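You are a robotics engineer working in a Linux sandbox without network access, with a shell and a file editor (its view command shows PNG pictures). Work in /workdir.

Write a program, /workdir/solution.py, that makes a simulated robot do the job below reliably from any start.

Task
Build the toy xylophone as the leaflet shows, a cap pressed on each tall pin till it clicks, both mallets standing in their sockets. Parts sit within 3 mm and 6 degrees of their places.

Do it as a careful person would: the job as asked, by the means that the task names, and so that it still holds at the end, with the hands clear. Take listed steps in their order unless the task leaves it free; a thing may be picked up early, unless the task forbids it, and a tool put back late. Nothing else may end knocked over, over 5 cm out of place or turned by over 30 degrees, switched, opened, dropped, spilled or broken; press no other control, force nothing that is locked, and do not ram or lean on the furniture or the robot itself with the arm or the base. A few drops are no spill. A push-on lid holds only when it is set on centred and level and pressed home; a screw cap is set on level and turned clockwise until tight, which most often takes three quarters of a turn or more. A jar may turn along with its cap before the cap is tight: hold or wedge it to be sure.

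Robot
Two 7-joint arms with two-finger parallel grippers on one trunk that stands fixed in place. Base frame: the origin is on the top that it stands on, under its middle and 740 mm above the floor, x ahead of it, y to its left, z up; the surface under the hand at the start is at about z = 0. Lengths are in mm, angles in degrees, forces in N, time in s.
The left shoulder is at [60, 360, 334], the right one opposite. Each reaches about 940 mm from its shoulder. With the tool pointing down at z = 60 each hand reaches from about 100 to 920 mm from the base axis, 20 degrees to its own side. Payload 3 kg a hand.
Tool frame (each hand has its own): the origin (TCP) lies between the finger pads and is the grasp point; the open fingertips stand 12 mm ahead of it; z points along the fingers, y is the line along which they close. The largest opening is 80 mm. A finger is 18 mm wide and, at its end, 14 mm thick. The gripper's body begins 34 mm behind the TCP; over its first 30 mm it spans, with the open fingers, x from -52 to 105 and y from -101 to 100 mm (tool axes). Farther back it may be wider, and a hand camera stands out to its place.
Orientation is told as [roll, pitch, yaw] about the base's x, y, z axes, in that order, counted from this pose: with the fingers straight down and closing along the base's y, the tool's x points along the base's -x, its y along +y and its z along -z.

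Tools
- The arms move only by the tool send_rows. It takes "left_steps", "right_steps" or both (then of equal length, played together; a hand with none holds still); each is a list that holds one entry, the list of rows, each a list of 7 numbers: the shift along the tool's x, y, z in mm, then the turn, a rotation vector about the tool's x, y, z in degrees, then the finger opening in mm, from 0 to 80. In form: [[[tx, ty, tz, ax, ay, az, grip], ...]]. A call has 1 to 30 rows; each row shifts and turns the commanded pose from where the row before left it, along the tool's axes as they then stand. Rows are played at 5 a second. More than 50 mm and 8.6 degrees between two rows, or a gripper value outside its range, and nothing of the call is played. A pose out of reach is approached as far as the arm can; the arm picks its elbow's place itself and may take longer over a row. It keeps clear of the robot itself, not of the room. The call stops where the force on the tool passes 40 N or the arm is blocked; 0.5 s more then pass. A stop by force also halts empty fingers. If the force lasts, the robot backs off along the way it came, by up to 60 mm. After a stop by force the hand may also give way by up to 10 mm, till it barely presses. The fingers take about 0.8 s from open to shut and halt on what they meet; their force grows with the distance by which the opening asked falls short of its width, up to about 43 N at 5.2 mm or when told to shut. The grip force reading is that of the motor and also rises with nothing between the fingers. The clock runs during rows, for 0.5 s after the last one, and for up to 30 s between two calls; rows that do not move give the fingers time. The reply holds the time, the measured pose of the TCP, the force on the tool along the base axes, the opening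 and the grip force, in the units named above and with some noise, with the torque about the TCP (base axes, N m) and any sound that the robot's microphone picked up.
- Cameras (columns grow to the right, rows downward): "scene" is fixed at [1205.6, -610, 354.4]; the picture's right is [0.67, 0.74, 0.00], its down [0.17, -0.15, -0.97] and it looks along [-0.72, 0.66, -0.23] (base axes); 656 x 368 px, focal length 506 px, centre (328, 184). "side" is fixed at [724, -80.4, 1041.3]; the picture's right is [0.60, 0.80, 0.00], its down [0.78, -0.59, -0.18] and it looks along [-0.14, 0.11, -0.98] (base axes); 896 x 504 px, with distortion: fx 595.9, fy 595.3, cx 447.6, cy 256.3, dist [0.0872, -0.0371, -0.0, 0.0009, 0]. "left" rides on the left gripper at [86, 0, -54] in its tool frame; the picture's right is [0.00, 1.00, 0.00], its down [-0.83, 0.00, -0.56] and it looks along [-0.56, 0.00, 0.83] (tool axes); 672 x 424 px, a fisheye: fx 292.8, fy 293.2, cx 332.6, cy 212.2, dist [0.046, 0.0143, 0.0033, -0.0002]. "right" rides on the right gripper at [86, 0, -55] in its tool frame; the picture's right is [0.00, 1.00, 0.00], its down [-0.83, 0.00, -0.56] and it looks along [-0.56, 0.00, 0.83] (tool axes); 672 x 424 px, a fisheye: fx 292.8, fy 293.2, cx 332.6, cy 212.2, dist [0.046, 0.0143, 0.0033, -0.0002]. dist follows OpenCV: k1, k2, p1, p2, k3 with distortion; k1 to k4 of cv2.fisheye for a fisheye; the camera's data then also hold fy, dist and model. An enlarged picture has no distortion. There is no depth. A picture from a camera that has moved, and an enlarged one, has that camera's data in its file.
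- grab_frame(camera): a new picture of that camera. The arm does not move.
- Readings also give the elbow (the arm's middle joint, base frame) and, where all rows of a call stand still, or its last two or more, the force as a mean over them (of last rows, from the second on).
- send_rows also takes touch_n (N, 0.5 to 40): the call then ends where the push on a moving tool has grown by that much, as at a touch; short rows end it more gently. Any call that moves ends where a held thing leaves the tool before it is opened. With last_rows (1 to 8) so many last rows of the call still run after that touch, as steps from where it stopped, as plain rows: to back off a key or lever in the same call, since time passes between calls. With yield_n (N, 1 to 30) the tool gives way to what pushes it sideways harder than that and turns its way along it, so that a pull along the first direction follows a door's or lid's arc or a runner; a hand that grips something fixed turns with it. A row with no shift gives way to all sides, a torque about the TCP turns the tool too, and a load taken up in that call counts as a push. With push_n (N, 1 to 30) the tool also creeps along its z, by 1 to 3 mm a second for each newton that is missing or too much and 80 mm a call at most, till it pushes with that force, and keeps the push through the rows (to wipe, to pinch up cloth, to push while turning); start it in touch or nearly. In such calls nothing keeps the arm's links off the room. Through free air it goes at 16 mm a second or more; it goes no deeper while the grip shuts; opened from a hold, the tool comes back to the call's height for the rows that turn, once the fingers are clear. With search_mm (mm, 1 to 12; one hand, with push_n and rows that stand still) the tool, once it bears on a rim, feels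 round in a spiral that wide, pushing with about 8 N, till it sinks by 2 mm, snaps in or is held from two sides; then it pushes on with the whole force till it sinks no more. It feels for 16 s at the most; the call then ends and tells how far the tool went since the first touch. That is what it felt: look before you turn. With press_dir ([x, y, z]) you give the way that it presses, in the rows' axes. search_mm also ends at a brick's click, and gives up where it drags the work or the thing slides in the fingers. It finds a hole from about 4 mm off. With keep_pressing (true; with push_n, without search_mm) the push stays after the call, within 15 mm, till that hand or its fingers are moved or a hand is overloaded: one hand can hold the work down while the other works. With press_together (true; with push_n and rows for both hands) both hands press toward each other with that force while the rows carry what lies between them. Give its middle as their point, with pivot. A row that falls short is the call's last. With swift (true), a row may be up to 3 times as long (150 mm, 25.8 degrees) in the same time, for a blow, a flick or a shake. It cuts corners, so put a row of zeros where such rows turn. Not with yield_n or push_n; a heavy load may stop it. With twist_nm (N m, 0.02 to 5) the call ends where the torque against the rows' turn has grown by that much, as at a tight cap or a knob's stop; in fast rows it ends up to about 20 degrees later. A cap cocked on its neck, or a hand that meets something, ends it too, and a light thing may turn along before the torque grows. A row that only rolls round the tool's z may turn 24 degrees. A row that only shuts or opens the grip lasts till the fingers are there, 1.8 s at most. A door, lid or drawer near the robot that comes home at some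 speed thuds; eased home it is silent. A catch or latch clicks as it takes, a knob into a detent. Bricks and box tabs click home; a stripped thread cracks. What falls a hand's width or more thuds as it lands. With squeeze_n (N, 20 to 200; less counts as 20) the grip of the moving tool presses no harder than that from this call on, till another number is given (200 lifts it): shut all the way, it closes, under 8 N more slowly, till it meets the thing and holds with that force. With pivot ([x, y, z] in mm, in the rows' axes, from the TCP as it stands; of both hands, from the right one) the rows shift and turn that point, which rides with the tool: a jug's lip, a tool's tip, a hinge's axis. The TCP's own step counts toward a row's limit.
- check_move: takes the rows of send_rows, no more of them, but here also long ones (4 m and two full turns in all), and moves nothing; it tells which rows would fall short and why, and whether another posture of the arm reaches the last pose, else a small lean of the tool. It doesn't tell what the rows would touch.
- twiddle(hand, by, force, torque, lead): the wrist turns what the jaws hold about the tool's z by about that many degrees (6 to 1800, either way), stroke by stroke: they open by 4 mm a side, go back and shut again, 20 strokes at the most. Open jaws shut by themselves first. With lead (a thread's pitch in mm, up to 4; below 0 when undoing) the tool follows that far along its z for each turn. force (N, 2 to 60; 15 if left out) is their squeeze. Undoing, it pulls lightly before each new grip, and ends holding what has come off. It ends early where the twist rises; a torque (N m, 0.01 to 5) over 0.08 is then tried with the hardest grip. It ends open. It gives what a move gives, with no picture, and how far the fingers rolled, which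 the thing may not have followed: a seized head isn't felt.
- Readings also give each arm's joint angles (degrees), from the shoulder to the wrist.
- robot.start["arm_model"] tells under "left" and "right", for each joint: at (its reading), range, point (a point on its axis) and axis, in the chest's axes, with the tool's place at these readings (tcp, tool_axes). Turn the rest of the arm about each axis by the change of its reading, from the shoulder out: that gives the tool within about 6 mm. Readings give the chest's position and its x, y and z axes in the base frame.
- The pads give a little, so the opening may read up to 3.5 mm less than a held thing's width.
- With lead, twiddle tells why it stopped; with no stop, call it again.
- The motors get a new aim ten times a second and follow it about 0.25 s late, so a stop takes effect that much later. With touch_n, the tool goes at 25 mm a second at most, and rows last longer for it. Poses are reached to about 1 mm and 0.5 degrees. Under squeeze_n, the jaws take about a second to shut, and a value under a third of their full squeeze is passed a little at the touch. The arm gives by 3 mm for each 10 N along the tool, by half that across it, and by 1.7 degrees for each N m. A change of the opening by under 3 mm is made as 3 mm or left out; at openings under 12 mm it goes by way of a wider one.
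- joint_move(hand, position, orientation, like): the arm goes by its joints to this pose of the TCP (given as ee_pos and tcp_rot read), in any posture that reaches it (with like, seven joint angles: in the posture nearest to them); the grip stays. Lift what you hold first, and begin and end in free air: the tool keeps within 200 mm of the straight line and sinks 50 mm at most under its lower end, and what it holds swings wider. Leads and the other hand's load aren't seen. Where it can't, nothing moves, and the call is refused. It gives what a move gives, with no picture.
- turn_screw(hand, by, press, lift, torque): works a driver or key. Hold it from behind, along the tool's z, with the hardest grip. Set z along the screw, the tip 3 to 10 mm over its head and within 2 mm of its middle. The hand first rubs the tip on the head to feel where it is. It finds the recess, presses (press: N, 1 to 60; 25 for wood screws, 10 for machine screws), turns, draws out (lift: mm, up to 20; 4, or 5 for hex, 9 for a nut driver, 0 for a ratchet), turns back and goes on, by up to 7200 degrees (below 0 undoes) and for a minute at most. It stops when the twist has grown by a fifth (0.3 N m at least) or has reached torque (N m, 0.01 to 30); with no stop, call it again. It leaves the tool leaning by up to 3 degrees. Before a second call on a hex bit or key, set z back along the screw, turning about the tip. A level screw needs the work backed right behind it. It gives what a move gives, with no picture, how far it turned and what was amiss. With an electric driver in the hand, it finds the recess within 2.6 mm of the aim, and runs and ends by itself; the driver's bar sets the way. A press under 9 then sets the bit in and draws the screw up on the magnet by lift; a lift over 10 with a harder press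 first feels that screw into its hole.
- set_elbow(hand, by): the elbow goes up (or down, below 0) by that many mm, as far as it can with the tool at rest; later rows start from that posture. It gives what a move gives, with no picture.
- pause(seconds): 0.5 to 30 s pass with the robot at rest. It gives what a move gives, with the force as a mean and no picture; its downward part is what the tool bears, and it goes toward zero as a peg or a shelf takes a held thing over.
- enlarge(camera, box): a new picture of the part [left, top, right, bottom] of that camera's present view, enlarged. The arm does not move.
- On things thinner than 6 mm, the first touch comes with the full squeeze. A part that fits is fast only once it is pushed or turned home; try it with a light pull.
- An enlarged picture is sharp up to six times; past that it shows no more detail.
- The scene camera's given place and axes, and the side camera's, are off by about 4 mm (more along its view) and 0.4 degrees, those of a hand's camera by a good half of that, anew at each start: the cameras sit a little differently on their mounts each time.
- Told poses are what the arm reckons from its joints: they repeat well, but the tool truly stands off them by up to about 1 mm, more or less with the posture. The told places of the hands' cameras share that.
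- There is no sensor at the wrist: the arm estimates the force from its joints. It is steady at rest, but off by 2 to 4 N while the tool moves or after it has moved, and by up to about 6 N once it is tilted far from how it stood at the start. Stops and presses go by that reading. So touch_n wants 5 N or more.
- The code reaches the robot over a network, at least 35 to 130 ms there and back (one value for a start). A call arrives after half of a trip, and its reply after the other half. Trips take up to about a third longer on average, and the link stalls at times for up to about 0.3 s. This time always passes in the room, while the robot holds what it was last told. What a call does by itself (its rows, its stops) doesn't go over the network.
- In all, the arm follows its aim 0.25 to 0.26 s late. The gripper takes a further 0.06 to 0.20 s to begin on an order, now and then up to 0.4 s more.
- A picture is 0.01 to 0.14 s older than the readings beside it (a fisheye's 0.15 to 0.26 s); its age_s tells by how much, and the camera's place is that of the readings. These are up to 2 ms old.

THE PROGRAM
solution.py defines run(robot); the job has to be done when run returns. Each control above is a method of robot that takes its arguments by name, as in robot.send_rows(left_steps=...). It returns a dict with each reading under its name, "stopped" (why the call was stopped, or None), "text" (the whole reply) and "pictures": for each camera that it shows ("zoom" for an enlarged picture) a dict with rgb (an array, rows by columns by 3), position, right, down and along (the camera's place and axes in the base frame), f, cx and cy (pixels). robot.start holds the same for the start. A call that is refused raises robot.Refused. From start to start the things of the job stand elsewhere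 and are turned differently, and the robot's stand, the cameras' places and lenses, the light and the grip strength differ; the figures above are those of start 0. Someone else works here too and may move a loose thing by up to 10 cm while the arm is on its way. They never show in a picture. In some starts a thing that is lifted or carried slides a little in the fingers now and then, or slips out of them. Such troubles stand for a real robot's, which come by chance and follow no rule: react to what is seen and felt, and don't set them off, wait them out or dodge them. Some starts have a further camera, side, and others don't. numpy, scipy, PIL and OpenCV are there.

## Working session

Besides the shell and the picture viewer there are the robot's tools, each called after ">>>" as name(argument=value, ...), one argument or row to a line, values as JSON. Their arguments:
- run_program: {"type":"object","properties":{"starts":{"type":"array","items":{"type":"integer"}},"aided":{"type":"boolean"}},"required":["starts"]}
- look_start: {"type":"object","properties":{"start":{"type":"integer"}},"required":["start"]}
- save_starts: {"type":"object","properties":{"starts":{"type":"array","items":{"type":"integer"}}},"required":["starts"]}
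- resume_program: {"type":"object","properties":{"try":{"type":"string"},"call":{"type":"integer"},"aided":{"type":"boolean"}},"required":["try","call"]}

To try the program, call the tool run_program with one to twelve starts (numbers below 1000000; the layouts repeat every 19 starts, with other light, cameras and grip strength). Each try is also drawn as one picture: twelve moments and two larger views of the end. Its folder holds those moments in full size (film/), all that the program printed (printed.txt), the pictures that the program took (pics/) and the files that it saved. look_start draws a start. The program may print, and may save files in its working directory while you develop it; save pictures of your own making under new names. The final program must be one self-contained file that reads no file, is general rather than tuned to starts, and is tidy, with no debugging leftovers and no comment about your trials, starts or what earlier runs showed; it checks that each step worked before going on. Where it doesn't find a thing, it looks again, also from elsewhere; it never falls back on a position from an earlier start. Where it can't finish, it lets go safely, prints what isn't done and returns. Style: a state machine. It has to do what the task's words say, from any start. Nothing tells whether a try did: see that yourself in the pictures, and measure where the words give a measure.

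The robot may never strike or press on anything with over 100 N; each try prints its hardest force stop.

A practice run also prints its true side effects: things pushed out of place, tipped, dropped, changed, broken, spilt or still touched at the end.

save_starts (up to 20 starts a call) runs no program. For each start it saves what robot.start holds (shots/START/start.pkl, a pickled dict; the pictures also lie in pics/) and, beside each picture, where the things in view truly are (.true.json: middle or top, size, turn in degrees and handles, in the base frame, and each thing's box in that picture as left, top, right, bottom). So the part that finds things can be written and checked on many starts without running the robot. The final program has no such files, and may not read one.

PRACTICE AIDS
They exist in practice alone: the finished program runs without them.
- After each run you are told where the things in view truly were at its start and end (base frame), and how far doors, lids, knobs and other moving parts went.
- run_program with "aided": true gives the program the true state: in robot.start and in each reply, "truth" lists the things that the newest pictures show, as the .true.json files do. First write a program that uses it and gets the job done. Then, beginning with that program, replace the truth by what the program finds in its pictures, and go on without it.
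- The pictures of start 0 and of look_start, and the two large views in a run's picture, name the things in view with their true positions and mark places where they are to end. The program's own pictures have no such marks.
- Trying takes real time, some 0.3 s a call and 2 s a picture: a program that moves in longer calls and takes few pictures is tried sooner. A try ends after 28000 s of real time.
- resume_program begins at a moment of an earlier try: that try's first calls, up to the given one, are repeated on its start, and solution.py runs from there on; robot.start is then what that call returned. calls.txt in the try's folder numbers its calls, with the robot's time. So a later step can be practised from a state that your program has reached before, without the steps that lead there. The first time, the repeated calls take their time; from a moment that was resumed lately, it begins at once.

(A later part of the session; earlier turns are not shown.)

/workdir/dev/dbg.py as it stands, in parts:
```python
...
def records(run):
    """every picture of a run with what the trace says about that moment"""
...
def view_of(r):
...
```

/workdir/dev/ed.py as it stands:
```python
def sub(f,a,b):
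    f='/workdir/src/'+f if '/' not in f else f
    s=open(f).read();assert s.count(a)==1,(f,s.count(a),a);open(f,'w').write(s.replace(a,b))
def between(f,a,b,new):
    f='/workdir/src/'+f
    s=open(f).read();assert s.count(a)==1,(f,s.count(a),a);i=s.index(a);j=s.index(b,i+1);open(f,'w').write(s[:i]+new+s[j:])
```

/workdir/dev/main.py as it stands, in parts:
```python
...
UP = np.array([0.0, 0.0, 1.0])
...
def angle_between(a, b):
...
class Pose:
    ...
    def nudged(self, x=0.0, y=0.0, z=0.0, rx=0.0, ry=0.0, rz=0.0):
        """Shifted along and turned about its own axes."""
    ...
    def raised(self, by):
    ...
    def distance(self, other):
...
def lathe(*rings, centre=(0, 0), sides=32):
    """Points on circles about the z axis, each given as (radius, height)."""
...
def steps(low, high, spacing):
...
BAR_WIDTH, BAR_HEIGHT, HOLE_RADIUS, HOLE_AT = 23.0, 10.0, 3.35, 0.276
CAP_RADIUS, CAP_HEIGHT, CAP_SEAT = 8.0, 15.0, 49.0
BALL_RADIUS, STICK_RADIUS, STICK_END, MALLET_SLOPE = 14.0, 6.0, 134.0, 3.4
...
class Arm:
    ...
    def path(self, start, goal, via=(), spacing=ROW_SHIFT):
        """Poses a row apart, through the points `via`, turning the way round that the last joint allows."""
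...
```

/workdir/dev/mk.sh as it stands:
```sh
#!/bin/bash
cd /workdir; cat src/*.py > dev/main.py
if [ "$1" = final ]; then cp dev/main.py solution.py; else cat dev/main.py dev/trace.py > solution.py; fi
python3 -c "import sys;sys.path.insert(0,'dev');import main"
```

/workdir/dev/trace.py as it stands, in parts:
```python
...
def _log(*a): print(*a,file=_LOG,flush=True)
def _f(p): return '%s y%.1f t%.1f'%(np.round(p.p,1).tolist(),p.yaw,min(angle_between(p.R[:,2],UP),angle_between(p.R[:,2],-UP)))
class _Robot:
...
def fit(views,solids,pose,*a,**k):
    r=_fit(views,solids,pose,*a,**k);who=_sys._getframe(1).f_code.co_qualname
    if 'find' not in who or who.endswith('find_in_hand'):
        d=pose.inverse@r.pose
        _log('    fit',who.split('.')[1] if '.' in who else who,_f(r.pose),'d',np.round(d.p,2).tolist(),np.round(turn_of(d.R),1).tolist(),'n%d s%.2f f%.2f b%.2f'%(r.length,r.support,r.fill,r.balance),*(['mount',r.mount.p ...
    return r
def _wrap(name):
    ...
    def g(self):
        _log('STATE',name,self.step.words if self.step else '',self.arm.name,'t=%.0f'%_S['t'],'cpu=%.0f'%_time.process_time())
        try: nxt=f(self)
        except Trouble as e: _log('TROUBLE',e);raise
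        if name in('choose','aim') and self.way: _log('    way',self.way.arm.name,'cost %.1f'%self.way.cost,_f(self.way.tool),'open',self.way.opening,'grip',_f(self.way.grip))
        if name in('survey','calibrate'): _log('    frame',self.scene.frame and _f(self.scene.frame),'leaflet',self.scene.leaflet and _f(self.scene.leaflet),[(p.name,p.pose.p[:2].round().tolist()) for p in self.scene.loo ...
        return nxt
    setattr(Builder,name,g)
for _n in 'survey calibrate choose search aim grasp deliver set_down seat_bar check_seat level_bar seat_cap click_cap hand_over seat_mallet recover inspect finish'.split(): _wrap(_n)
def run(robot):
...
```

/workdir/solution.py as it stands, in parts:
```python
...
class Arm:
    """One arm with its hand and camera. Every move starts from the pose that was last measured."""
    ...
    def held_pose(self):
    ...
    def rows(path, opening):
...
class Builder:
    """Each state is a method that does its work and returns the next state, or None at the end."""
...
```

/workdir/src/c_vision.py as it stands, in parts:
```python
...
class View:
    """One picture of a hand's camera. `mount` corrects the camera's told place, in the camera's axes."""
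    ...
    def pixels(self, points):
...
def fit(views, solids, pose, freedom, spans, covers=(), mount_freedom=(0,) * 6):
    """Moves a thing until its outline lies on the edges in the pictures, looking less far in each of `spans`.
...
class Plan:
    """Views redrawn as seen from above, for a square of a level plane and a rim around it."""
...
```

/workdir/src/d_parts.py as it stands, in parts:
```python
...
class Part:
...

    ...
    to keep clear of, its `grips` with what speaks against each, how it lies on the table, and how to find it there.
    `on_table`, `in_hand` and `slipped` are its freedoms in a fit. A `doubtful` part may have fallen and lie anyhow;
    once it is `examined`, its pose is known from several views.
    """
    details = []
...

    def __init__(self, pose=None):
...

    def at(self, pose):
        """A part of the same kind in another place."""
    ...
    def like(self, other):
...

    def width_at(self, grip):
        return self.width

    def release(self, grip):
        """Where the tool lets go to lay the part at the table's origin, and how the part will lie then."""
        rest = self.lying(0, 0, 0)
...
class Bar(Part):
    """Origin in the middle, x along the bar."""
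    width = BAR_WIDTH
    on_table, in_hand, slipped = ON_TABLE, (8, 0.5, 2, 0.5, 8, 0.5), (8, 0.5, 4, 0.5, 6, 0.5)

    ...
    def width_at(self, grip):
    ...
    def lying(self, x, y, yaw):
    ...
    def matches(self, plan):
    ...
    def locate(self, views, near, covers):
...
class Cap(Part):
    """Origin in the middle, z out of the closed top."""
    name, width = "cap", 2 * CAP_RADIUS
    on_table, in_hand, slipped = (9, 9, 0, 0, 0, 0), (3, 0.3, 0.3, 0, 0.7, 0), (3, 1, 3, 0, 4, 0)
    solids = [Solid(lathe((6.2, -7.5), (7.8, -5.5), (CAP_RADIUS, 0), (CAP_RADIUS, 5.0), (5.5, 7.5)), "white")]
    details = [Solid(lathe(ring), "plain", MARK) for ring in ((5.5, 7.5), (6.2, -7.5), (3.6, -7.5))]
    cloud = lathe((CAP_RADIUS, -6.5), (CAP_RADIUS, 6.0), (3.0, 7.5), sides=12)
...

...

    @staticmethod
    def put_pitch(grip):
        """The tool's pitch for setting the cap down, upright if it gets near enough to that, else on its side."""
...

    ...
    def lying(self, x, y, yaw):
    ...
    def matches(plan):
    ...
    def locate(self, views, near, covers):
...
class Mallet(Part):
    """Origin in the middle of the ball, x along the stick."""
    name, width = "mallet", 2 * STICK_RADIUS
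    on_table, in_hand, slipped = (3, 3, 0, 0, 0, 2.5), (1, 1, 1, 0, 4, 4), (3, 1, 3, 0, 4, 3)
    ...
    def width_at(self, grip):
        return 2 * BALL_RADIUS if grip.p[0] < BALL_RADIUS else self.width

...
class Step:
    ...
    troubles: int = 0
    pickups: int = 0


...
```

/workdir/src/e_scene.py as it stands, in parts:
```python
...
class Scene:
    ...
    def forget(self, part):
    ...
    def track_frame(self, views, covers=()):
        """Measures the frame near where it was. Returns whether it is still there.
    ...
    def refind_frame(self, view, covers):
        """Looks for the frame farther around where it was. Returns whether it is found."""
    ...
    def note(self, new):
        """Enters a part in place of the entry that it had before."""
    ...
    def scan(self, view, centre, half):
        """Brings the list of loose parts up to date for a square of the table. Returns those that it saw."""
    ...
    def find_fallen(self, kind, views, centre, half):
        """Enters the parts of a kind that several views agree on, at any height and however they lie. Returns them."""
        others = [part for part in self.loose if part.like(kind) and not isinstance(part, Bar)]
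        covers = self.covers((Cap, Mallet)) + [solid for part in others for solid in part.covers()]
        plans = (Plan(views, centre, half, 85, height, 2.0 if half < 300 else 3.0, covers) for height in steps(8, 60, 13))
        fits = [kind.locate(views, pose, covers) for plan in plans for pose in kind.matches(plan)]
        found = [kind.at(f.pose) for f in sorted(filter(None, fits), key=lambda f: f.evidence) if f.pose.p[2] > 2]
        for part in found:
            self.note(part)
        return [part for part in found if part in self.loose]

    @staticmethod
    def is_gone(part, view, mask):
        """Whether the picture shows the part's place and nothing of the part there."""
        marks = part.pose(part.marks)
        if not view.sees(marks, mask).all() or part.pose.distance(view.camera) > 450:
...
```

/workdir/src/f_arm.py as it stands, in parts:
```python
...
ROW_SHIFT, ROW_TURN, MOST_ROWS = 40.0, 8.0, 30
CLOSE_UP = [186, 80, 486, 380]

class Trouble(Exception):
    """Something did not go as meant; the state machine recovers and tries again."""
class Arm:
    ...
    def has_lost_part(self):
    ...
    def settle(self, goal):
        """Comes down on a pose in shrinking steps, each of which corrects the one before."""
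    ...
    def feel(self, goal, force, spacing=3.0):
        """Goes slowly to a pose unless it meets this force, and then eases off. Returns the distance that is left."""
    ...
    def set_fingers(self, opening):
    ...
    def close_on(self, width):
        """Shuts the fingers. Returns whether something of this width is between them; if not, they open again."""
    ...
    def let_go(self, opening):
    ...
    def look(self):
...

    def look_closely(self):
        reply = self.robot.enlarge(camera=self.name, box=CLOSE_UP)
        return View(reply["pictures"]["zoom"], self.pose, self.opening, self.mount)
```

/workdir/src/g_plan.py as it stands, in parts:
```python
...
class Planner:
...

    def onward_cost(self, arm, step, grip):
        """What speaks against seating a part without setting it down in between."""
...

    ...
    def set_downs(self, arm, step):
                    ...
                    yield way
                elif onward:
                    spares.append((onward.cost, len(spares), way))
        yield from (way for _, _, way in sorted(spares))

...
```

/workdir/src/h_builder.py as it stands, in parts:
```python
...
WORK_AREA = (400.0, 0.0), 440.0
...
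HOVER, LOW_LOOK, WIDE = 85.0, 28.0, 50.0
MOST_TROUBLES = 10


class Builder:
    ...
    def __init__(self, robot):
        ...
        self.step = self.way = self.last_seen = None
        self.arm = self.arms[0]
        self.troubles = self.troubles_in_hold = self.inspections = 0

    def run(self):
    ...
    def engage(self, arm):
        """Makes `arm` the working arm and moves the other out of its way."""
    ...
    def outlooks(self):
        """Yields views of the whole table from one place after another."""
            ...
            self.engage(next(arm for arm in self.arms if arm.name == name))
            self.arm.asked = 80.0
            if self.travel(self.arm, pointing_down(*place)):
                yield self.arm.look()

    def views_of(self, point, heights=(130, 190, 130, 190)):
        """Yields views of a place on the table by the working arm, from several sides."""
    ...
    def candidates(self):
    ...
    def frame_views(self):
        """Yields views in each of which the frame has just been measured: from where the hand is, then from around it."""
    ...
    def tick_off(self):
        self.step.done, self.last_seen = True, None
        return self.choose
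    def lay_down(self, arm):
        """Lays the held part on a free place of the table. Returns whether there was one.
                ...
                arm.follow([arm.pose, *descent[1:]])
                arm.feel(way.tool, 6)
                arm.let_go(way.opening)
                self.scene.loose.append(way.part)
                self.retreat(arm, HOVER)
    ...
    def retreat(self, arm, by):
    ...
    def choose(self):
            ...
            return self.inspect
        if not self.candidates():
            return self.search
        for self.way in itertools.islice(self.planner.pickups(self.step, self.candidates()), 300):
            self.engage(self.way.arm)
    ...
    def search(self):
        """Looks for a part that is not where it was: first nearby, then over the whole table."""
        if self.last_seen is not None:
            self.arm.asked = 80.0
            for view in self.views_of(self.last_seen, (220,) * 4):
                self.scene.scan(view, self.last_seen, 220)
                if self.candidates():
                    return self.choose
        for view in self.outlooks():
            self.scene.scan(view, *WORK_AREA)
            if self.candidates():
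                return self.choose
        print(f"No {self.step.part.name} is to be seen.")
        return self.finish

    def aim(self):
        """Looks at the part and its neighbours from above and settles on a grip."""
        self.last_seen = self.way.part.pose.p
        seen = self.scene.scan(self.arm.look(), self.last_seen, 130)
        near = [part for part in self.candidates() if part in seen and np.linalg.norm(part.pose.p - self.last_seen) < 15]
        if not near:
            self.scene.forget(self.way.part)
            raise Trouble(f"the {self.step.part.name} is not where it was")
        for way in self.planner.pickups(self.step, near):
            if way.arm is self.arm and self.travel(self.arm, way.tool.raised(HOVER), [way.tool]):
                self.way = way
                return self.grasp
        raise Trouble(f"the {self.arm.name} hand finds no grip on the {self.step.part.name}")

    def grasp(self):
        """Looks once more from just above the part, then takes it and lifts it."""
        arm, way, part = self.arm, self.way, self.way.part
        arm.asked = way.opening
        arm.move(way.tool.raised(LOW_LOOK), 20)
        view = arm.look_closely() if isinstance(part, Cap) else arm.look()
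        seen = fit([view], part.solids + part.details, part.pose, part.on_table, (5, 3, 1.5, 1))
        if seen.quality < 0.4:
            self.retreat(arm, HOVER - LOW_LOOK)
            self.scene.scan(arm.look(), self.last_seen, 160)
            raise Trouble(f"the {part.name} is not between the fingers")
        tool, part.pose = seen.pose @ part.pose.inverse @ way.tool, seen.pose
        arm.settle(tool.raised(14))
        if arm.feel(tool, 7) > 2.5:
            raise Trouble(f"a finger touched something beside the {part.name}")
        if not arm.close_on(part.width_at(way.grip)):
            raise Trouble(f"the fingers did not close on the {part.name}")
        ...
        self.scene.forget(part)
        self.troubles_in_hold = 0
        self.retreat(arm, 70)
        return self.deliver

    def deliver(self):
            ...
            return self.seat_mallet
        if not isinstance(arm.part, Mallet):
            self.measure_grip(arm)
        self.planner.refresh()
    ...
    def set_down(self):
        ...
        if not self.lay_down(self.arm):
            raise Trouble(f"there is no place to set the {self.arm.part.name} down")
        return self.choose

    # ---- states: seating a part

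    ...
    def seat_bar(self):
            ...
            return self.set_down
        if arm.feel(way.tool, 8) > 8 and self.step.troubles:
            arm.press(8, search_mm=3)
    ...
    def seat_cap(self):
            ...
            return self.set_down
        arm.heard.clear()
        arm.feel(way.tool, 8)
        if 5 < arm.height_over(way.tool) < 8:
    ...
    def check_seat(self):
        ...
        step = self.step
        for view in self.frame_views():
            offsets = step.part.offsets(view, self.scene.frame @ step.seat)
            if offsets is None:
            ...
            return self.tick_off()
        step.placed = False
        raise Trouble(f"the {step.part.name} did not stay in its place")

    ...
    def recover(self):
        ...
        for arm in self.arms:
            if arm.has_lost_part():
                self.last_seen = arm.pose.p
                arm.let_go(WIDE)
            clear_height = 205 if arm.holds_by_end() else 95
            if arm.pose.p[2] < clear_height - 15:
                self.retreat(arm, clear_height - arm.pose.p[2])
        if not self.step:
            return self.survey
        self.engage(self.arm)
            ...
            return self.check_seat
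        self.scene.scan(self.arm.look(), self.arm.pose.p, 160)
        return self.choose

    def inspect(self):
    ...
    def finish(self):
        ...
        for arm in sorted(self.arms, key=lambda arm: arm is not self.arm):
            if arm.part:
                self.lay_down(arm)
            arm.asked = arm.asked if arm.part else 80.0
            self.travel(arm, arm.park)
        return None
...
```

```bash
cd /workdir/dev; cat > e.py <<'E'
from ed import *
f='d_parts.py'
sub(f,'lathe((6.2, -7.5), (7.8, -5.5),','lathe((6.5, -7.5), (7.9, -6.0),')
sub(f,'((5.5, 7.5), (6.2, -7.5), (3.6, -7.5))','((5.5, 7.5), (6.5, -7.5), (3.7, -7.5))')
E
python3 e.py; ./mk.sh; cat > t33.py <<'E'
from dbg import *
from multiprocessing import Pool
def one(run):
    out=[]
    for r in records(run):
        fs=[f for f in r['fits'] if f[0]=='grasp']
        if not fs: continue
        w=r['words'];part=Cap() if 'cap' in w else Mallet() if 'mallet' in w else Bar(w.split()[1])
        pose=part.lying(*fs[0][1][:2],fs[0][2]);v=view_of(r)
        a=fit([v],part.solids+part.details,pose.nudged(x=.5,y=.5),part.on_table,(5,3,1.5,1))
        b=fit([v],part.solids+part.details,a.pose.nudged(rx=180),part.on_table,(3,1.5,1)) if 'cap' in w else a
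        out.append((type(part).__name__,round(a.merit,2),round(a.quality,2),round(b.merit,2),run,r['call']))
    return out
if __name__=='__main__':
    runs=[os.path.basename(d) for d in sorted(glob.glob('/workdir/runs/02[02]_*'))]
    L=sum(Pool(6).map(one,runs),[])
    for k in('Bar','Cap','Mallet'):
        l=sorted(x[1:] for x in L if x[0]==k);print(k,len(l),np.percentile([x[0] for x in l],(5,10,25,50,90)));print('  ',l[:8])
    l=sorted((round(x[1]-x[3],2),)+x[1:] for x in L if x[0]=='Cap');print(l[:8])
    R=records('025_start55');Z=[r for r in R if r['zoom']];c=Cap()
    mount=[r for r in records('022_start55') if r['arm']=='left'][-1]['mount']
    for i,p in ((5,(401,78)),(10,(588.5,162.6)),(15,(592,171.8))):
        for r in Z[i:i+4]:
            r['mount']=mount;v=view_of(r);a=fit([v],c.solids+c.details,c.lying(*p,0),c.on_table,(5,3,1.5,1));b=fit([v],c.solids+c.details,a.pose.nudged(rx=180),c.on_table,(3,1.5,1));print(i,'%.2f %.2f'%(a.merit,b.merit),end='; ')
E
nproc; python3 t33.py
```

```text
2
Bar 164 [0.8115 0.883  0.98   1.     1.    ]
   [(0.0, 0.0, 0.0, '022_start42', 123), (0.0, 0.0, 0.0, '022_start44', 166), (0.0, 0.0, 0.0, '022_start50', 111), (0.16, 0.07, 0.16, '022_start47', 135), (0.19, 0.09, 0.19, '022_start56', 118), (0.26, 0.18, 0.26, '020_start16', 150), (0.79, 0.89, 0.79, '022_start44', 177), (0.79, 0.89, 0.79, '022_start44', 259)]
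Cap 152 [0.8    0.83   0.8775 0.92   0.979 ]
   [(0.0, 0.0, 0.0, '022_start54', 561), (0.48, 0.54, 0.34, '022_start50', 593), (0.73, 0.81, 0.51, '022_start44', 635), (0.73, 0.81, 0.53, '022_start44', 745), (0.77, 0.84, 0.51, '022_start44', 764), (0.79, 0.84, 0.49, '022_start50', 550), (0.79, 0.84, 0.53, '022_start54', 519), (0.8, 0.86, 0.5, '022_start47', 478)]
Mallet 42 [0.6905 0.701  0.75   0.795  0.89  ]
   [(0.63, 0.75, 0.63, '022_start44', 822), (0.65, 0.71, 0.65, '022_start44', 870), (0.69, 0.79, 0.69, '022_start47', 782), (0.7, 0.76, 0.7, '022_start55', 711), (0.7, 0.82, 0.7, '020_start11', 585), (0.71, 0.82, 0.71, '020_start18', 623), (0.71, 0.84, 0.71, '022_start46', 829), (0.73, 0.82, 0.73, '020_start3', 883)]
[(0.0, 0.0, 0.0, 0.0, '022_start54', 561), (0.14, 0.48, 0.54, 0.34, '022_start50', 593), (0.2, 0.73, 0.81, 0.53, '022_start44', 745), (0.22, 0.73, 0.81, 0.51, '022_start44', 635), (0.22, 0.85, 0.85, 0.63, '020_start2', 514), (0.23, 0.85, 0.79, 0.62, '022_start49', 332), (0.23, 0.89, 0.93, 0.66, '022_start56', 673), (0.26, 0.77, 0.84, 0.51, '022_start44', 764)]
5 0.29 0.29; 5 0.27 0.18; 5 0.38 0.30; 5 0.33 0.33; 10 0.56 0.86; 10 0.51 0.92; 10 0.56 0.81; 10 0.54 0.67; 15 0.34 0.23; 15 0.32 0.20; 15 0.42 0.33; 15 0.16 0.31; 
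```

```bash
cd /workdir/dev; cat > e.py <<'E'
from ed import *
f='d_parts.py'
sub(f,'    pickups: int = 0\n','    set_downs: int = 0\n')
sub(f,'''    `on_table`, `in_hand` and `slipped` are its freedoms in a fit. A `doubtful` part may have fallen and lie anyhow;
    once it is `examined`, its pose is known from several views.
''','''    `on_table`, `in_hand` and `slipped` are its freedoms in a fit, and `least_merit` is that of a close fit when it lies flat.
    A `doubtful` part may have fallen and lie anyhow; once it is `examined`, its pose is known from several views.
''')
sub(f,'    width = BAR_WIDTH\n','    least_merit = 0.72\n')
sub(f,'name, width = "cap", 2 * CAP_RADIUS','name, least_merit = "cap", 0.68')
sub(f,'name, width = "mallet", 2 * STICK_RADIUS','name, least_merit = "mallet", 0.5')
sub(f,'''    def width_at(self, grip):
        return self.width

''','')
sub(f,'return 2 * BALL_RADIUS if grip.p[0] < BALL_RADIUS else self.width','return 2 * (BALL_RADIUS if grip.p[0] < BALL_RADIUS else STICK_RADIUS)')
sub(f,'''    @staticmethod
    def put_pitch(grip):''','''    def width_at(self, grip):
        return 2 * CAP_RADIUS

    @staticmethod
    def put_pitch(grip):''')
f='e_scene.py'
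between(f,'        others = [part for part in self.loose if part.like','''    @staticmethod
    def is_gone''','''        others = [part for part in self.loose if part.like(kind) and not isinstance(part, Bar)]
        covers, fits, found = self.covers((Cap, Mallet)) + [solid for part in others for solid in part.covers()], [], []
        for height in steps(8, 60, 13) if len(views) > 1 else ():
            plan = Plan(views, centre, half, 85, height, 2.0 if half < 300 else 3.0, covers)
            fits += filter(None, (kind.locate(views, pose, covers) for pose in kind.matches(plan)))
        for pose in (f.pose for f in sorted(fits, key=lambda f: -f.evidence) if f.pose.p[2] > 2):
            in_line = any(angle_between(pose.p - v.camera.p, part.pose.p - v.camera.p) < 2.5 for v in views for part in found)
            if not in_line and not (found and isinstance(kind, Bar)):
                found.append(kind.at(pose))
                self.note(found[-1])
        return found

''')
f='f_arm.py'
sub(f,'''    def look_closely(self):
        reply = self.robot.enlarge(camera=self.name, box=CLOSE_UP)
        return View(reply["pictures"]["zoom"], self.pose, self.opening, self.mount)
''','''    def look_closely(self, window=CLOSE_UP):
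        reply = self.robot.enlarge(camera=self.name, box=[int(v) for v in window])
        return View(reply["pictures"]["zoom"], self.pose, self.opening, self.mount)

    def zoom_in(self, view, place):
        """A close-up of a place in the view that was just taken."""
        half = min(36 * view.focal[0] / np.linalg.norm(place - view.camera.p), 150)
        middle = np.clip(view.pixels(place), half, np.subtract(view.clear.shape[::-1], half))
        return self.look_closely([*(middle - half), *(middle + half)])
''')
sub(f,'CLOSE_UP = [186, 80, 486, 380]','CLOSE_UP = (186, 80, 486, 380)')
f='g_plan.py'
sub(f,'''    def onward_cost(''','''    def onlooker(self, place):
        """The arm that has a place nearest to the middle of its reach."""
        return min(self.arms, key=lambda arm: abs(np.linalg.norm((place - arm.shoulder)[:2]) - 510))

    def onward_cost(''')
sub(f,'''                elif onward:
                    spares.append((onward.cost, len(spares), way))
''','''                else:
                    spares.append((onward.cost if onward else np.inf, len(spares), way))
''')
f='h_builder.py'
sub(f,'MOST_TROUBLES = 10\n','MOST_TROUBLES, MOST_SET_DOWNS = 12, 10\n')
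sub(f,'''        self.arm = self.arms[0]
''','''        self.arm, self.has_fallen = self.arms[0], False
''')
sub(f,'''        arm = self.arm
        outward = (''','''        arm = self.arm
        arm.asked = arm.asked if arm.part else 80.0
        outward = (''')
sub(f,'self.step.done, self.last_seen = True, None','self.step.done, self.last_seen, self.has_fallen = True, None, False')
sub(f,'''                arm.feel(way.tool, 6)
                arm.let_go(way.opening)
''','''                if arm.feel(way.tool, 6) > 2.5:
                    arm.feel(way.tool, 8)
                way.part.doubtful = arm.part.examined or self.troubles_in_hold > 0
                arm.let_go(way.opening)
''')
sub(f,'''        if not self.candidates():
            return self.search
''','''        if self.has_fallen:
            return self.search_fallen
        if not self.candidates():
            return self.search
        if any(part.doubtful for part in self.candidates()):
            return self.examine
''')
between(f,'''        if self.last_seen is not None:
            self.arm.asked''','    def aim(self)','''        if self.last_seen is not None:
            for view in self.views_of(self.last_seen, (220,) * 4):
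                self.scene.scan(view, self.last_seen, 220)
                if self.candidates():
                    return self.choose
        for view in self.outlooks():
            self.scene.scan(view, *WORK_AREA)
            if self.candidates():
                return self.choose
        return self.search_fallen

    def search_fallen(self):
        """Looks for a part that may lie anyhow, on the table or on other things: nearby, about the frame, then everywhere."""
        scene, kind, self.has_fallen = self.scene, self.step.part, False
        wanted = sum(not step.done and step.part.like(kind) for step in scene.steps)
        squares = [(place, 220) for place in (self.last_seen, scene.frame.p) if place is not None] + [(WORK_AREA[0], 520)]
        for place, half in squares:
            if half < 300:
                self.engage(self.planner.onlooker(place))
            views = list(self.views_of(place, (220,) * 4) if half < 300 else itertools.islice(self.outlooks(), 4))
            any(scene.track_frame([view]) or scene.refind_frame(view, ()) for view in views)
            for view in views:
                scene.scan(view, place, half)
            for part in scene.find_fallen(kind, views, place, half):
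                part.doubtful = True
            if len(self.candidates()) >= wanted:
                break
        if not self.candidates():
            print(f"No {kind.name} is to be seen.")
            return self.finish
        return self.choose

    def examine(self):
        """Looks closely from four sides at a doubtful part, to learn how it lies."""
        scene, part = self.scene, next(part for part in self.candidates() if part.doubtful)
        place, small = part.pose.p, isinstance(part, Cap)
        self.engage(self.planner.onlooker(place))
        views = [self.arm.zoom_in(view, place) if small else view
                 for view in self.views_of(place, (place[2] + (105 if small else 135),) * 4)]
        scene.forget(part)
        self.last_seen, found = place, scene.find_fallen(part, views, place, 30 if small else 70)
        if not found:
            raise Trouble(f"no {part.name} is to be made out where one seemed to be")
        for part in found:
            part.examined = True
            if part.pose.distance(scene.frame @ self.step.seat) < 3:
                scene.forget(part)
                self.step.placed = True
        return self.check_seat if self.step.placed else self.choose

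''')
between(f,'        seen = fit([view], part.solids + part.details, part.pose, part.on_table','        if not arm.close_on(part','''        freedom = (3, 3, 3, 0, 0, 0) if part.examined else part.on_table
        seen = fit([view], part.solids + part.details, part.pose, freedom, (5, 3, 1.5, 1))
        if seen.merit < (0.4 if part.examined else part.least_merit):
            part.doubtful = True
            raise Trouble(f"the {part.name} does not lie between the fingers as it should")
        tool, part.pose = seen.pose @ part.pose.inverse @ way.tool, seen.pose
        for shift in (0, 1, -1):
            arm.settle(tool.nudged(y=shift).raised(14))
            if arm.feel(tool.nudged(y=shift), 7) < 2.5:
                break
        else:
            part.doubtful = True
            raise Trouble(f"a finger touched something beside the {part.name}")
''')
sub(f,'''        self.troubles_in_hold = 0
        self.retreat(arm, 70)''','''        self.troubles_in_hold = 0
        arm.heard.clear()
        self.retreat(arm, 70)''')
sub(f,'''        arm.heard.clear()
        arm.feel(way.tool, 8)''','''        arm.feel(way.tool, 8)''')
sub(f,'''        if not isinstance(arm.part, Mallet):
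            self.measure_grip''','''        if not isinstance(arm.part, Mallet) and angle_between(arm.grip.R[:, 2], -UP) < 44:
            self.measure_grip''')
sub(f,'''set the {self.arm.part.name} down")
        return self.choose
''','''set the {self.arm.part.name} down")
        self.step.set_downs += 1
        return self.choose if self.step.set_downs < MOST_SET_DOWNS else self.finish
''')
sub(f,'''        step.placed = False
        raise Trouble''','''        step.placed, self.has_fallen = False, True
        raise Trouble''')
sub(f,'''                self.last_seen = arm.pose.p
                arm.let_go(WIDE)
''','''                self.step.placed = bool(np.linalg.norm((arm.pose.p - self.scene.frame(self.step.seat.p))[:2]) < 60)
                self.last_seen, self.has_fallen = (self.last_seen + arm.pose.p) / 2, True
                arm.let_go(0)
''')
sub(f,'''        self.scene.scan(self.arm.look(), self.arm.pose.p, 160)
        return self.choose
''','''        self.arm.set_fingers(WIDE)
        self.scene.scan(self.arm.look(), self.arm.pose.p, 160)
        return self.choose
''')
sub(f,'''        self.arm.asked = 80.0
        for view in self.frame_views():
            unseen''','''        for view in self.frame_views():
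            unseen''')
sub(f,'''            if arm.part:
                self.lay_down(arm)
            arm.asked = arm.asked if arm.part else 80.0
''','''            if arm.has_lost_part():
                arm.let_go(0)
            if arm.part and not self.lay_down(arm):
                arm.feel(arm.pose.raised(-arm.pose.p[2]), 7, 5)
                arm.let_go(arm.opening + 12)
                self.retreat(arm, HOVER)
            arm.asked = 80.0
''')
sub('/workdir/dev/trace.py',"choose search aim","choose search search_fallen examine aim")
E
python3 e.py; ./mk.sh; grep -n "\.width\b" ../src/*.py; cat res.py
```

```text
"""res.py RUN 'words of first open step' script  -> solution.py for resume_program; prints the call number"""
from dbg import *
run,words,script=sys.argv[1:4]
L=open(f'/workdir/runs/{run}/trace.txt').read().splitlines()
i=next(i for i,l in enumerate(L) if l.startswith('STATE aim '+words))
i=max(j for j in range(i) if L[j].startswith('STATE choose'))
call=int(re.match(r'  #(\d+)',next(l for l in L[i::-1] if re.match(r'  #\d+ send',l))).group(1))
R=[r for r in records(run) if r['call']<=call+1]
mounts={h:[r for r in records(run) if r['arm']==h][-1]['mount'] for h in('left','right')}
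fr=frame_of([r for r in R if any(f[0]=='track_frame' for f in r['fits'])][-1])
m=re.search(r'leaflet (\[.*?\]) y(\S+)',[l for l in L if l.startswith('    frame')][-1])
pre=f'''

def resumed(robot):
    b=Builder(_Robot(robot));sc=b.scene
    for a,(p,r) in zip(b.arms,{[(mounts[h].p.tolist(),turn_of(mounts[h].R).tolist()) for h in('left','right')]}): a.mount=Pose(p,turn(*r));a.asked=50.
    sc.frame=upright(*{fr.p.tolist()},{fr.yaw});sc.leaflet=upright(*{m.group(1)},{m.group(2)})
    for s in sc.steps[:[s.words for s in sc.steps].index({words!r})]: s.done=True
    b.arm=max(b.arms,key=lambda a:a.pose.distance(a.park));b.step=next(s for s in sc.steps if not s.done)
    sc.scan(next(b.outlooks()),*WORK_AREA);sc.note_table();sc.trodden=np.vstack([sc.trodden,[(380,260),(690,260),(690,0)]])
    return b
def drive(b,state,until=lambda b,s:False):
    while state and not until(b,state):
        try: state=state()
        except Trouble as t: state=b.after(t)
    return state
def fetch(b):
    drive(b,b.choose,lambda b,s:b.arm.part is not None);return b.arm
'''
open('/workdir/solution.py','w').write(open('main.py').read()+open('trace.py').read()+pre+open(script).read())
print('resume',run,call)
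```

```bash
cd /workdir/dev; cat > drop.py <<'E'


# ======== dev only: drop parts on purpose to practise the recovery
_send=Arm.send;_D={'left':None,'seen':set(),'rng':None}
def send(self,rows,**o):
    b=_S['b']
    if _D['rng'] is None: _D['rng']=np.random.default_rng(int(abs(b.arms[0].pose.p.sum()*10+b.arms[1].pose.p[0]*1000))+SEED)
    key=(b.step.words,self.name if isinstance(self.part,Mallet) else '') if self.part else None
    if key and key not in _D['seen']:
        _D['seen'].add(key);rng=_D['rng']
        _D['left']=int(rng.integers(3,34)) if rng.random()<CHANCE[type(self.part).__name__] and b.step.words not in _D['seen'] else None
    if key and _D['left'] is not None and not o:
        if len(rows)>_D['left']:
            k,_D['left']=_D['left'],None;_D['seen'].add(b.step.words)
            if k: _send(self,rows[:k])
            _log('DROP',self.part.name,_f(self.held_pose()));r=_D['rng'].uniform(-1,1,3)*(12,12,6)
            if self.held_pose().p[2]<75: r*=0
            return _send(self,[[r[0],r[1],0,0,0,r[2],self.opening+12]]*2+[[0,0,0,0,0,0,self.opening+12]]*2+[[0,0,0,0,0,0,0.]]*4)
        _D['left']-=len(rows)
    return _send(self,rows,**o)
Arm.send=send
E
python3 - <<'E'
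from ed import *
t='/workdir/dev/trace.py'
sub(t,"b=Builder(_Robot(robot))","b=_S['b']=Builder(_Robot(robot))")
sub(t,"        return nxt\n","""        if name in('examine','search_fallen'):
            _log('    LOOSE',[(_f(p.pose),np.round(p.pose.R[:,2],2).tolist(),'D'*p.doubtful+'E'*p.examined) for p in self.candidates() if p.doubtful or p.examined],len(self.candidates()))
        return nxt
""")
sub(t,"if 'find' not in who or","if 'find' not in who and 'locate' not in who or")
E
./mk.sh; (cat drop.py; echo "SEED=1;CHANCE=dict(Bar=.4,Cap=.35,Mallet=.4)") >> ../solution.py
```

```text
(no output)
```

>>> run_program(
  starts=[50,44,3],
)

```text
start 50: the program ran to its end; ended at 1088 s after 911 calls; force stops 0; side effects: none; picture: runs/026_start50/film.png
truly, at the start (base frame, mm): xylophone frame middle [537.0, -140.0, 26.0], turned 40.0 degrees; red xylophone bar middle [450.0, 240.0, 5.0], turned -90.0 degrees; orange xylophone bar middle [450.0, 200.0, 5.0], turned -90.0 degrees; yellow xylophone bar middle [460.0, 160.0, 5.0], turned -90.0 degrees; green xylophone bar middle [434.0, 116.0, 5.0], turned -89.0 degrees; teal xylophone bar middle [610.0, 343.0, 5.0], turned -79.0 degrees; blue xylophone bar middle [632.0, 286.0, 5.0], turned -84.0 degrees; purple xylophone bar middle [605.0, 240.0, 5.0], turned -90.0 degrees; pink xylophone bar middle [597.0, 197.0, 5.0], turned -89.0 degrees; xylophone mallet middle [451.0, 280.0, 10.0], turned -90.0 degrees; xylophone mallet middle [417.0, 348.0, 10.0], turned -72.0 degrees; pin cap middle [660.0, 54.0, 8.0], turned 137.0 degrees; pin cap middle [571.0, 121.0, 8.0], turned 104.0 degrees; pin cap middle [583.0, 59.0, 8.0], turned 5.0 degrees; pin cap middle [675.0, 134.0, 8.0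], turned 148.0 degrees; pin cap middle [601.0, 155.0, 8.0], turned -80.0 degrees
truly, at the end (base frame, mm): xylophone frame middle [537.0, -140.0, 26.0], turned 40.0 degrees; red xylophone bar middle [438.0, -223.0, 35.0], turned -140.0 degrees; orange xylophone bar middle [467.0, -200.0, 35.0], turned -141.0 degrees; yellow xylophone bar middle [494.0, -176.0, 35.0], turned -140.0 degrees; green xylophone bar middle [523.0, -152.0, 35.0], turned -141.0 degrees; teal xylophone bar middle [551.0, -128.0, 35.0], turned -140.0 degrees; blue xylophone bar middle [579.0, -105.0, 35.0], turned -140.0 degrees; purple xylophone bar middle [608.0, -80.0, 35.0], turned -139.0 degrees; pink xylophone bar middle [636.0, -57.0, 35.0], turned -139.0 degrees; xylophone mallet middle [556.0, -30.0, 86.0], turned 27.0 degrees; xylophone mallet middle [591.0, -2.0, 86.0], turned -41.0 degrees; pin cap middle [411.0, -191.0, 49.0], turned 106.0 degrees; pin cap middle [471.0, -147.0, 49.0], turned 113.0 degrees; pin cap middle [441.0, -169.0, 49.0], turned -13.0 degrees; pin cap middle [589.0, -58.0, 49.0], turned 123.0 degrees; pin cap middle [559.0, -80.0, 49.0], turned -103.0 degrees
Trouble: the blue bar is no longer in the left hand
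Trouble: the cap is no longer in the left hand
Trouble: the cap does not lie between the fingers as it should
Trouble: the cap is no longer in the left hand
Trouble: the mallet is no longer in the left hand
Trouble: the mallet is no longer in the right hand

start 44: the program ran to its end; ended at 1374 s after 1090 calls; force stops 0; side effects: none; picture: runs/026_start44/film.png
truly, at the start (base frame, mm): xylophone frame middle [553.0, -129.0, 26.0], turned -59.0 degrees; red xylophone bar middle [450.0, 240.0, 5.0], turned -90.0 degrees; orange xylophone bar middle [450.0, 200.0, 5.0], turned -90.0 degrees; yellow xylophone bar middle [460.0, 160.0, 5.0], turned -90.0 degrees; green xylophone bar middle [460.0, 120.0, 5.0], turned -90.0 degrees; teal xylophone bar middle [603.0, 322.0, 5.0], turned -93.0 degrees; blue xylophone bar middle [602.0, 278.0, 5.0], turned -90.0 degrees; purple xylophone bar middle [605.0, 240.0, 5.0], turned -90.0 degrees; pink xylophone bar middle [585.0, 200.0, 5.0], turned -90.0 degrees; xylophone mallet middle [451.0, 280.0, 10.0], turned -90.0 degrees; xylophone mallet middle [437.0, 342.0, 10.0], turned -81.0 degrees; pin cap middle [637.0, 117.0, 8.0], turned -76.0 degrees; pin cap middle [673.0, 119.0, 8.0], turned -36.0 degrees; pin cap middle [560.0, 78.0, 8.0], turned -158.0 degrees; pin cap middle [625.0, 154.0, 8.0], turned 100.0 degrees; pin cap middle [653.0, 74.0, 8.0], turned 146.0 degrees
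truly, at the end (base frame, mm): xylophone frame middle [553.0, -128.0, 26.0], turned -60.0 degrees; red xylophone bar middle [489.0, -16.0, 35.0], turned -60.0 degrees; orange xylophone bar middle [507.0, -48.0, 35.0], turned -61.0 degrees; yellow xylophone bar middle [526.0, -81.0, 35.0], turned 120.0 degrees; green xylophone bar middle [544.0, -112.0, 35.0], turned -60.0 degrees; teal xylophone bar middle [563.0, -144.0, 35.0], turned -61.0 degrees; blue xylophone bar middle [580.0, -177.0, 35.0], turned 119.0 degrees; purple xylophone bar middle [599.0, -209.0, 35.0], turned 120.0 degrees; pink xylophone bar middle [618.0, -240.0, 35.0], turned 120.0 degrees; xylophone mallet middle [658.0, -166.0, 86.0], turned 105.0 degrees; xylophone mallet middle [681.0, -205.0, 86.0], turned -15.0 degrees; pin cap middle [609.0, -160.0, 49.0], turned -67.0 degrees; pin cap middle [643.0, -226.0, 49.0], turned 143.0 degrees; pin cap middle [525.0, 5.0, 49.0], turned -153.0 degrees; pin cap middle [575.0, -94.0, 49.0], turned 52.0 degrees; pin cap middle [592.0, -127.0, 49.0], turned 143.0 degrees
Trouble: the green bar is no longer in the left hand
Trouble: the teal bar is no longer in the left hand
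Trouble: the pink bar is no longer in the right hand
Trouble: the cap is no longer in the right hand
Trouble: the cap is no longer in the left hand
Trouble: the mallet is no longer in the right hand
Trouble: the mallet is no longer in the left hand

start 3: the program ran to its end; ended at 1344 s after 1149 calls; force stops 0; side effects: none; picture: runs/026_start3/film.png
truly, at the start (base frame, mm): xylophone frame middle [466.0, -35.0, 26.0], turned -4.0 degrees; red xylophone bar middle [149.0, 134.0, 5.0], turned -45.0 degrees; orange xylophone bar middle [177.0, 106.0, 5.0], turned -45.0 degrees; yellow xylophone bar middle [212.0, 85.0, 5.0], turned -45.0 degrees; green xylophone bar middle [240.0, 57.0, 5.0], turned -45.0 degrees; teal xylophone bar middle [185.0, 318.0, 5.0], turned -53.0 degrees; blue xylophone bar middle [238.0, 295.0, 5.0], turned -44.0 degrees; purple xylophone bar middle [258.0, 244.0, 5.0], turned -45.0 degrees; pink xylophone bar middle [272.0, 201.0, 5.0], turned -45.0 degrees; xylophone mallet middle [121.0, 163.0, 10.0], turned -45.0 degrees; xylophone mallet middle [56.0, 180.0, 10.0], turned -57.0 degrees; pin cap middle [352.0, 242.0, 8.0], turned -49.0 degrees; pin cap middle [329.0, 120.0, 8.0], turned 141.0 degrees; pin cap middle [384.0, 214.0, 8.0], turned -38.0 degrees; pin cap middle [288.0, 145.0, 8.0], turned 125.0 degrees; pin cap middle [355.0, 169.0, 8.0], turned -61.0 degrees
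truly, at the end (base frame, mm): xylophone frame middle [466.0, -35.0, 26.0], turned -4.0 degrees; red xylophone bar middle [337.0, -26.0, 35.0], turned -4.0 degrees; orange xylophone bar middle [374.0, -28.0, 35.0], turned -4.0 degrees; yellow xylophone bar middle [411.0, -30.0, 35.0], turned -4.0 degrees; green xylophone bar middle [447.0, -34.0, 35.0], turned -3.0 degrees; teal xylophone bar middle [484.0, -36.0, 35.0], turned -4.0 degrees; blue xylophone bar middle [521.0, -39.0, 35.0], turned -4.0 degrees; purple xylophone bar middle [558.0, -42.0, 35.0], turned -4.0 degrees; pink xylophone bar middle [595.0, -44.0, 35.0], turned -4.0 degrees; xylophone mallet middle [555.0, 31.0, 86.0], turned 2.0 degrees; xylophone mallet middle [601.0, 28.0, 86.0], turned 147.0 degrees; pin cap middle [560.0, -12.0, 49.0], turned -78.0 degrees; pin cap middle [339.0, 15.0, 49.0], turned 138.0 degrees; pin cap middle [450.0, 2.0, 49.0], turned -41.0 degrees; pin cap middle [376.0, 10.0, 49.0], turned 104.0 degrees; pin cap middle [413.0, 6.0, 49.0], turned -66.0 degrees
Trouble: the red bar is no longer in the right hand
Trouble: the red bar did not stay in its place
Trouble: the green bar is no longer in the right hand
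Trouble: the right hand finds no grip on the teal bar
Trouble: the teal bar is no longer in the right hand
Trouble: the purple bar is no longer in the right hand
Trouble: the purple bar does not lie between the fingers as it should
Trouble: the pink bar is no longer in the right hand
Trouble: the cap is no longer in the right hand
Trouble: the cap is no longer in the left hand
Trouble: the mallet is no longer in the right hand
```

```bash
cd /workdir; python3 dev/sum.py 026; for s in 50 44 3; do echo == $s; grep -E "DROP|LOOSE|TROUBLE|STATE (set_down|examine|search_f|level)" runs/026_start$s/trace.txt | cut -c1-170; done
```

```text
026_start3 END real 1619 cpu 238 done 18 troubles 11 simt 1336 snaps 8 thuds 0
    !the red bar is no longer in the right hand@89 | !the red bar did not stay in its place@95 | !the green bar is no longer in the right hand@249 | !the right hand finds no grip on the teal bar@343 | set_down@378 | !the teal bar is no longer in the right hand@404 | !the purple bar is no longer in the right hand@535 | !the purple bar does not lie between the fingers as it should@596 | !the pink bar is no longer in the right hand@652 | !the cap is no longer in the right hand@999 | !the cap is no longer in the left hand@1090 | hand_over@1148 | !the mallet is no longer in the right hand@1148 | hand_over@1190 | set_down@1263 | hand_over@1293 | inspect@1332
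026_start44 END real 1614 cpu 206 done 18 troubles 7 simt 1367 snaps 8 thuds 0
    !the green bar is no longer in the left hand@191 | !the teal bar is no longer in the left hand@313 | set_down@410 | !the pink bar is no longer in the right hand@474 | !the cap is no longer in the right hand@703 | set_down@884 | !the cap is no longer in the left hand@884 | set_down@927 | set_down@1016 | hand_over@1099 | !the mallet is no longer in the right hand@1122 | !the mallet is no longer in the left hand@1184 | hand_over@1269 | hand_over@1326 | inspect@1365
026_start50 END real 1312 cpu 169 done 18 troubles 6 simt 1082 snaps 8 thuds 1
    !the blue bar is no longer in the left hand@257 | !the cap is no longer in the left hand@425 | !the cap does not lie between the fingers as it should@562 | !the cap is no longer in the left hand@630 | hand_over@940 | !the mallet is no longer in the left hand@940 | hand_over@980 | !the mallet is no longer in the right hand@1004 | hand_over@1032 | inspect@1076
== 50
STATE level_bar the yellow bar on its pins left t=162 cpu=19
DROP blue bar [628.0, 248.1, 74.0] y0.4 t0.2
TROUBLE the blue bar is no longer in the left hand
STATE search_fallen the blue bar on its pins left t=263 cpu=26
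    LOOSE [('[626.6, 245.9, 16.9] y178.0 t4.2', [0.06, -0.05, 1.0], 'D')] 1
STATE examine the blue bar on its pins left t=274 cpu=37
    LOOSE [('[626.5, 246.0, 15.8] y-2.0 t2.5', [0.02, 0.04, 1.0], 'E')] 1
STATE level_bar the pink bar on its pins left t=399 cpu=49
DROP cap [661.2, 54.4, 77.0] y-0.0 t0.0
TROUBLE the cap is no longer in the left hand
STATE search_fallen a cap on the red bar's tall pin left t=440 cpu=61
    LOOSE [] 11
TROUBLE the cap does not lie between the fingers as it should
DROP cap [618.6, 115.4, 77.7] y-179.8 t0.0
TROUBLE the cap is no longer in the left hand
STATE search_fallen a cap on the green bar's tall pin left t=635 cpu=117
    LOOSE [] 8
TROUBLE the mallet is no longer in the left hand
STATE search_fallen a mallet in socket 1 left t=944 cpu=160
    LOOSE [] 2
DROP mallet [554.8, -29.3, 185.2] y-19.1 t89.9
TROUBLE the mallet is no longer in the right hand
== 44
STATE level_bar the orange bar on its pins left t=124 cpu=17
STATE level_bar the yellow bar on its pins left t=173 cpu=20
TROUBLE the green bar is no longer in the left hand
STATE search_fallen the green bar on its pins left t=205 cpu=22
    LOOSE [('[460.0, 126.8, 4.3] y0.2 t2.7', [0.0, 0.05, 1.0], 'D')] 1
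STATE examine the green bar on its pins left t=216 cpu=34
    LOOSE [('[460.2, 126.8, 4.3] y0.2 t5.2', [0.0, 0.09, 1.0], 'E')] 1
STATE level_bar the green bar on its pins left t=279 cpu=44
DROP teal bar [562.2, -144.2, 59.5] y-149.3 t1.7
TROUBLE the teal bar is no longer in the left hand
STATE level_bar the teal bar on its pins left t=324 cpu=46
STATE level_bar the blue bar on its pins left t=379 cpu=49
STATE set_down the purple bar on its pins left t=410 cpu=51
DROP pink bar [592.0, 126.4, 74.4] y5.6 t0.7
TROUBLE the pink bar is no longer in the right hand
STATE search_fallen the pink bar on its pins right t=480 cpu=55
    LOOSE [('[594.2, 154.3, 6.3] y174.2 t17.1', [0.04, 0.29, 0.96], 'D')] 1
STATE examine the pink bar on its pins left t=500 cpu=63
    LOOSE [('[593.4, 154.8, 5.5] y174.1 t1.4', [0.01, 0.02, 1.0], 'E')] 1
STATE level_bar the pink bar on its pins right t=564 cpu=71
DROP cap [556.9, -61.6, 61.6] y-59.8 t0.0
TROUBLE the cap is no longer in the right hand
STATE set_down a cap on the purple bar's tall pin left t=884 cpu=131
DROP cap [638.2, 164.6, 73.3] y112.5 t0.1
TROUBLE the cap is no longer in the left hand
STATE search_fallen a cap on the purple bar's tall pin left t=894 cpu=134
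    LOOSE [] 3
STATE set_down a cap on the purple bar's tall pin left t=927 cpu=142
STATE set_down a cap on the pink bar's tall pin left t=1016 cpu=154
DROP cap [630.6, 83.3, 7.5] y-0.0 t0.0
DROP mallet [590.1, -58.6, 195.8] y90.1 t67.8
TROUBLE the mallet is no longer in the right hand
STATE search_fallen a mallet in socket 1 right t=1129 cpu=164
    LOOSE [('[602.2, -99.8, 51.3] y69.3 t20.2', [0.12, 0.32, 0.94], 'D')] 2
STATE examine a mallet in socket 1 right t=1138 cpu=178
    LOOSE [('[602.4, -99.9, 50.8] y69.7 t21.8', [0.12, 0.35, 0.93], 'E')] 2
TROUBLE the mallet is no longer in the left hand
STATE search_fallen a mallet in socket 1 left t=1197 cpu=185
    LOOSE [('[601.1, -101.6, 50.3] y69.4 t20.2', [0.12, 0.33, 0.94], 'D')] 2
STATE examine a mallet in socket 1 right t=1216 cpu=196
    LOOSE [('[601.4, -101.2, 50.7] y69.6 t20.4', [0.12, 0.33, 0.94], 'E')] 2
== 3
DROP red bar [310.1, -2.6, 69.1] y80.2 t0.1
TROUBLE the red bar is no longer in the right hand
TROUBLE the red bar did not stay in its place
STATE search_fallen the red bar on its pins right t=107 cpu=15
    LOOSE [('[254.6, 8.9, 11.3] y77.3 t8.1', [0.11, -0.09, 0.99], 'D')] 1
STATE examine the red bar on its pins right t=119 cpu=27
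    LOOSE [('[255.0, 8.3, 12.0] y77.4 t13.1', [0.2, -0.1, 0.97], 'E')] 1
STATE level_bar the yellow bar on its pins right t=231 cpu=42
DROP green bar [239.3, 56.1, 47.6] y45.7 t0.3
TROUBLE the green bar is no longer in the right hand
STATE search_fallen the green bar on its pins right t=268 cpu=44
    LOOSE [('[241.7, 54.8, 6.0] y52.0 t2.0', [-0.02, 0.03, 1.0], 'D')] 1
STATE examine the green bar on its pins right t=278 cpu=55
    LOOSE [('[241.7, 54.8, 5.2] y52.0 t0.3', [0.0, 0.0, 1.0], 'E')] 1
TROUBLE the right hand finds no grip on the teal bar
STATE set_down the teal bar on its pins left t=378 cpu=67
TROUBLE the teal bar is no longer in the right hand
STATE search_fallen the teal bar on its pins right t=419 cpu=71
    LOOSE [('[181.6, 79.9, 6.0] y51.8 t3.7', [0.06, -0.03, 1.0], 'D')] 1
STATE examine the teal bar on its pins right t=429 cpu=80
    LOOSE [('[181.6, 79.9, 5.0] y51.7 t0.5', [0.01, 0.0, 1.0], 'E')] 1
DROP purple bar [420.4, 88.4, 70.2] y66.9 t1.1
TROUBLE the purple bar is no longer in the right hand
STATE search_fallen the purple bar on its pins right t=542 cpu=91
    LOOSE [('[424.6, 93.0, 12.4] y53.2 t10.2', [-0.02, 0.18, 0.98], 'D')] 1
STATE examine the purple bar on its pins right t=552 cpu=100
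    LOOSE [('[425.7, 91.2, 12.3] y53.5 t11.6', [-0.06, 0.19, 0.98], 'E')] 1
TROUBLE the purple bar does not lie between the fingers as it should
STATE level_bar the purple bar on its pins left t=625 cpu=111
TROUBLE the pink bar is no longer in the right hand
STATE search_fallen the pink bar on its pins right t=664 cpu=113
    LOOSE [('[250.7, 226.9, 5.5] y47.2 t5.2', [0.08, -0.05, 1.0], 'D')] 1
STATE examine the pink bar on its pins right t=673 cpu=121
    LOOSE [('[250.6, 226.9, 5.5] y47.4 t1.6', [0.03, 0.01, 1.0], 'E')] 1
STATE level_bar the pink bar on its pins right t=734 cpu=130
DROP cap [522.3, -6.9, 64.2] y-138.8 t0.1
TROUBLE the cap is no longer in the right hand
DROP cap [596.1, -16.6, 62.7] y116.2 t0.1
TROUBLE the cap is no longer in the left hand
DROP mallet [78.6, 119.7, 84.1] y44.9 t3.5
TROUBLE the mallet is no longer in the right hand
STATE search_fallen a mallet in socket 1 right t=1157 cpu=223
    LOOSE [] 2
STATE set_down a mallet in socket 2 right t=1263 cpu=233
```

```bash
cd /workdir; python3 dev/show.py 026_start44 'TROUBLE the mallet is no longer in the left' 1 32 3 | cut -c1-210; echo; python3 dev/show.py 026_start50 'TROUBLE the mallet is no longer in the left' 1 12 2 | cut -c1-210; echo;  python3 dev/show.py 026_start3 'TROUBLE the purple bar does not' 1 14 22 | cut -c1-210
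```

```text
Traceback (most recent call last):
  File "/workdir/dev/show.py", line 4, in <module>
    idx=[i for i,l in enumerate(L) if sys.argv[2] in l][int(sys.argv[3])]
        ~~~~~~~~~~~~~~~~~~~~~~~~~~~~~~~~~~~~~~~~~~~~~~~^^^^^^^^^^^^^^^^^^
IndexError: list index out of range
Traceback (most recent call last):
  File "/workdir/dev/show.py", line 4, in <module>
    idx=[i for i,l in enumerate(L) if sys.argv[2] in l][int(sys.argv[3])]
        ~~~~~~~~~~~~~~~~~~~~~~~~~~~~~~~~~~~~~~~~~~~~~~~^^^^^^^^^^^^^^^^^^
IndexError: list index out of range
Traceback (most recent call last):
  File "/workdir/dev/show.py", line 4, in <module>
    idx=[i for i,l in enumerate(L) if sys.argv[2] in l][int(sys.argv[3])]
        ~~~~~~~~~~~~~~~~~~~~~~~~~~~~~~~~~~~~~~~~~~~~~~~^^^^^^^^^^^^^^^^^^
IndexError: list index out of range
```

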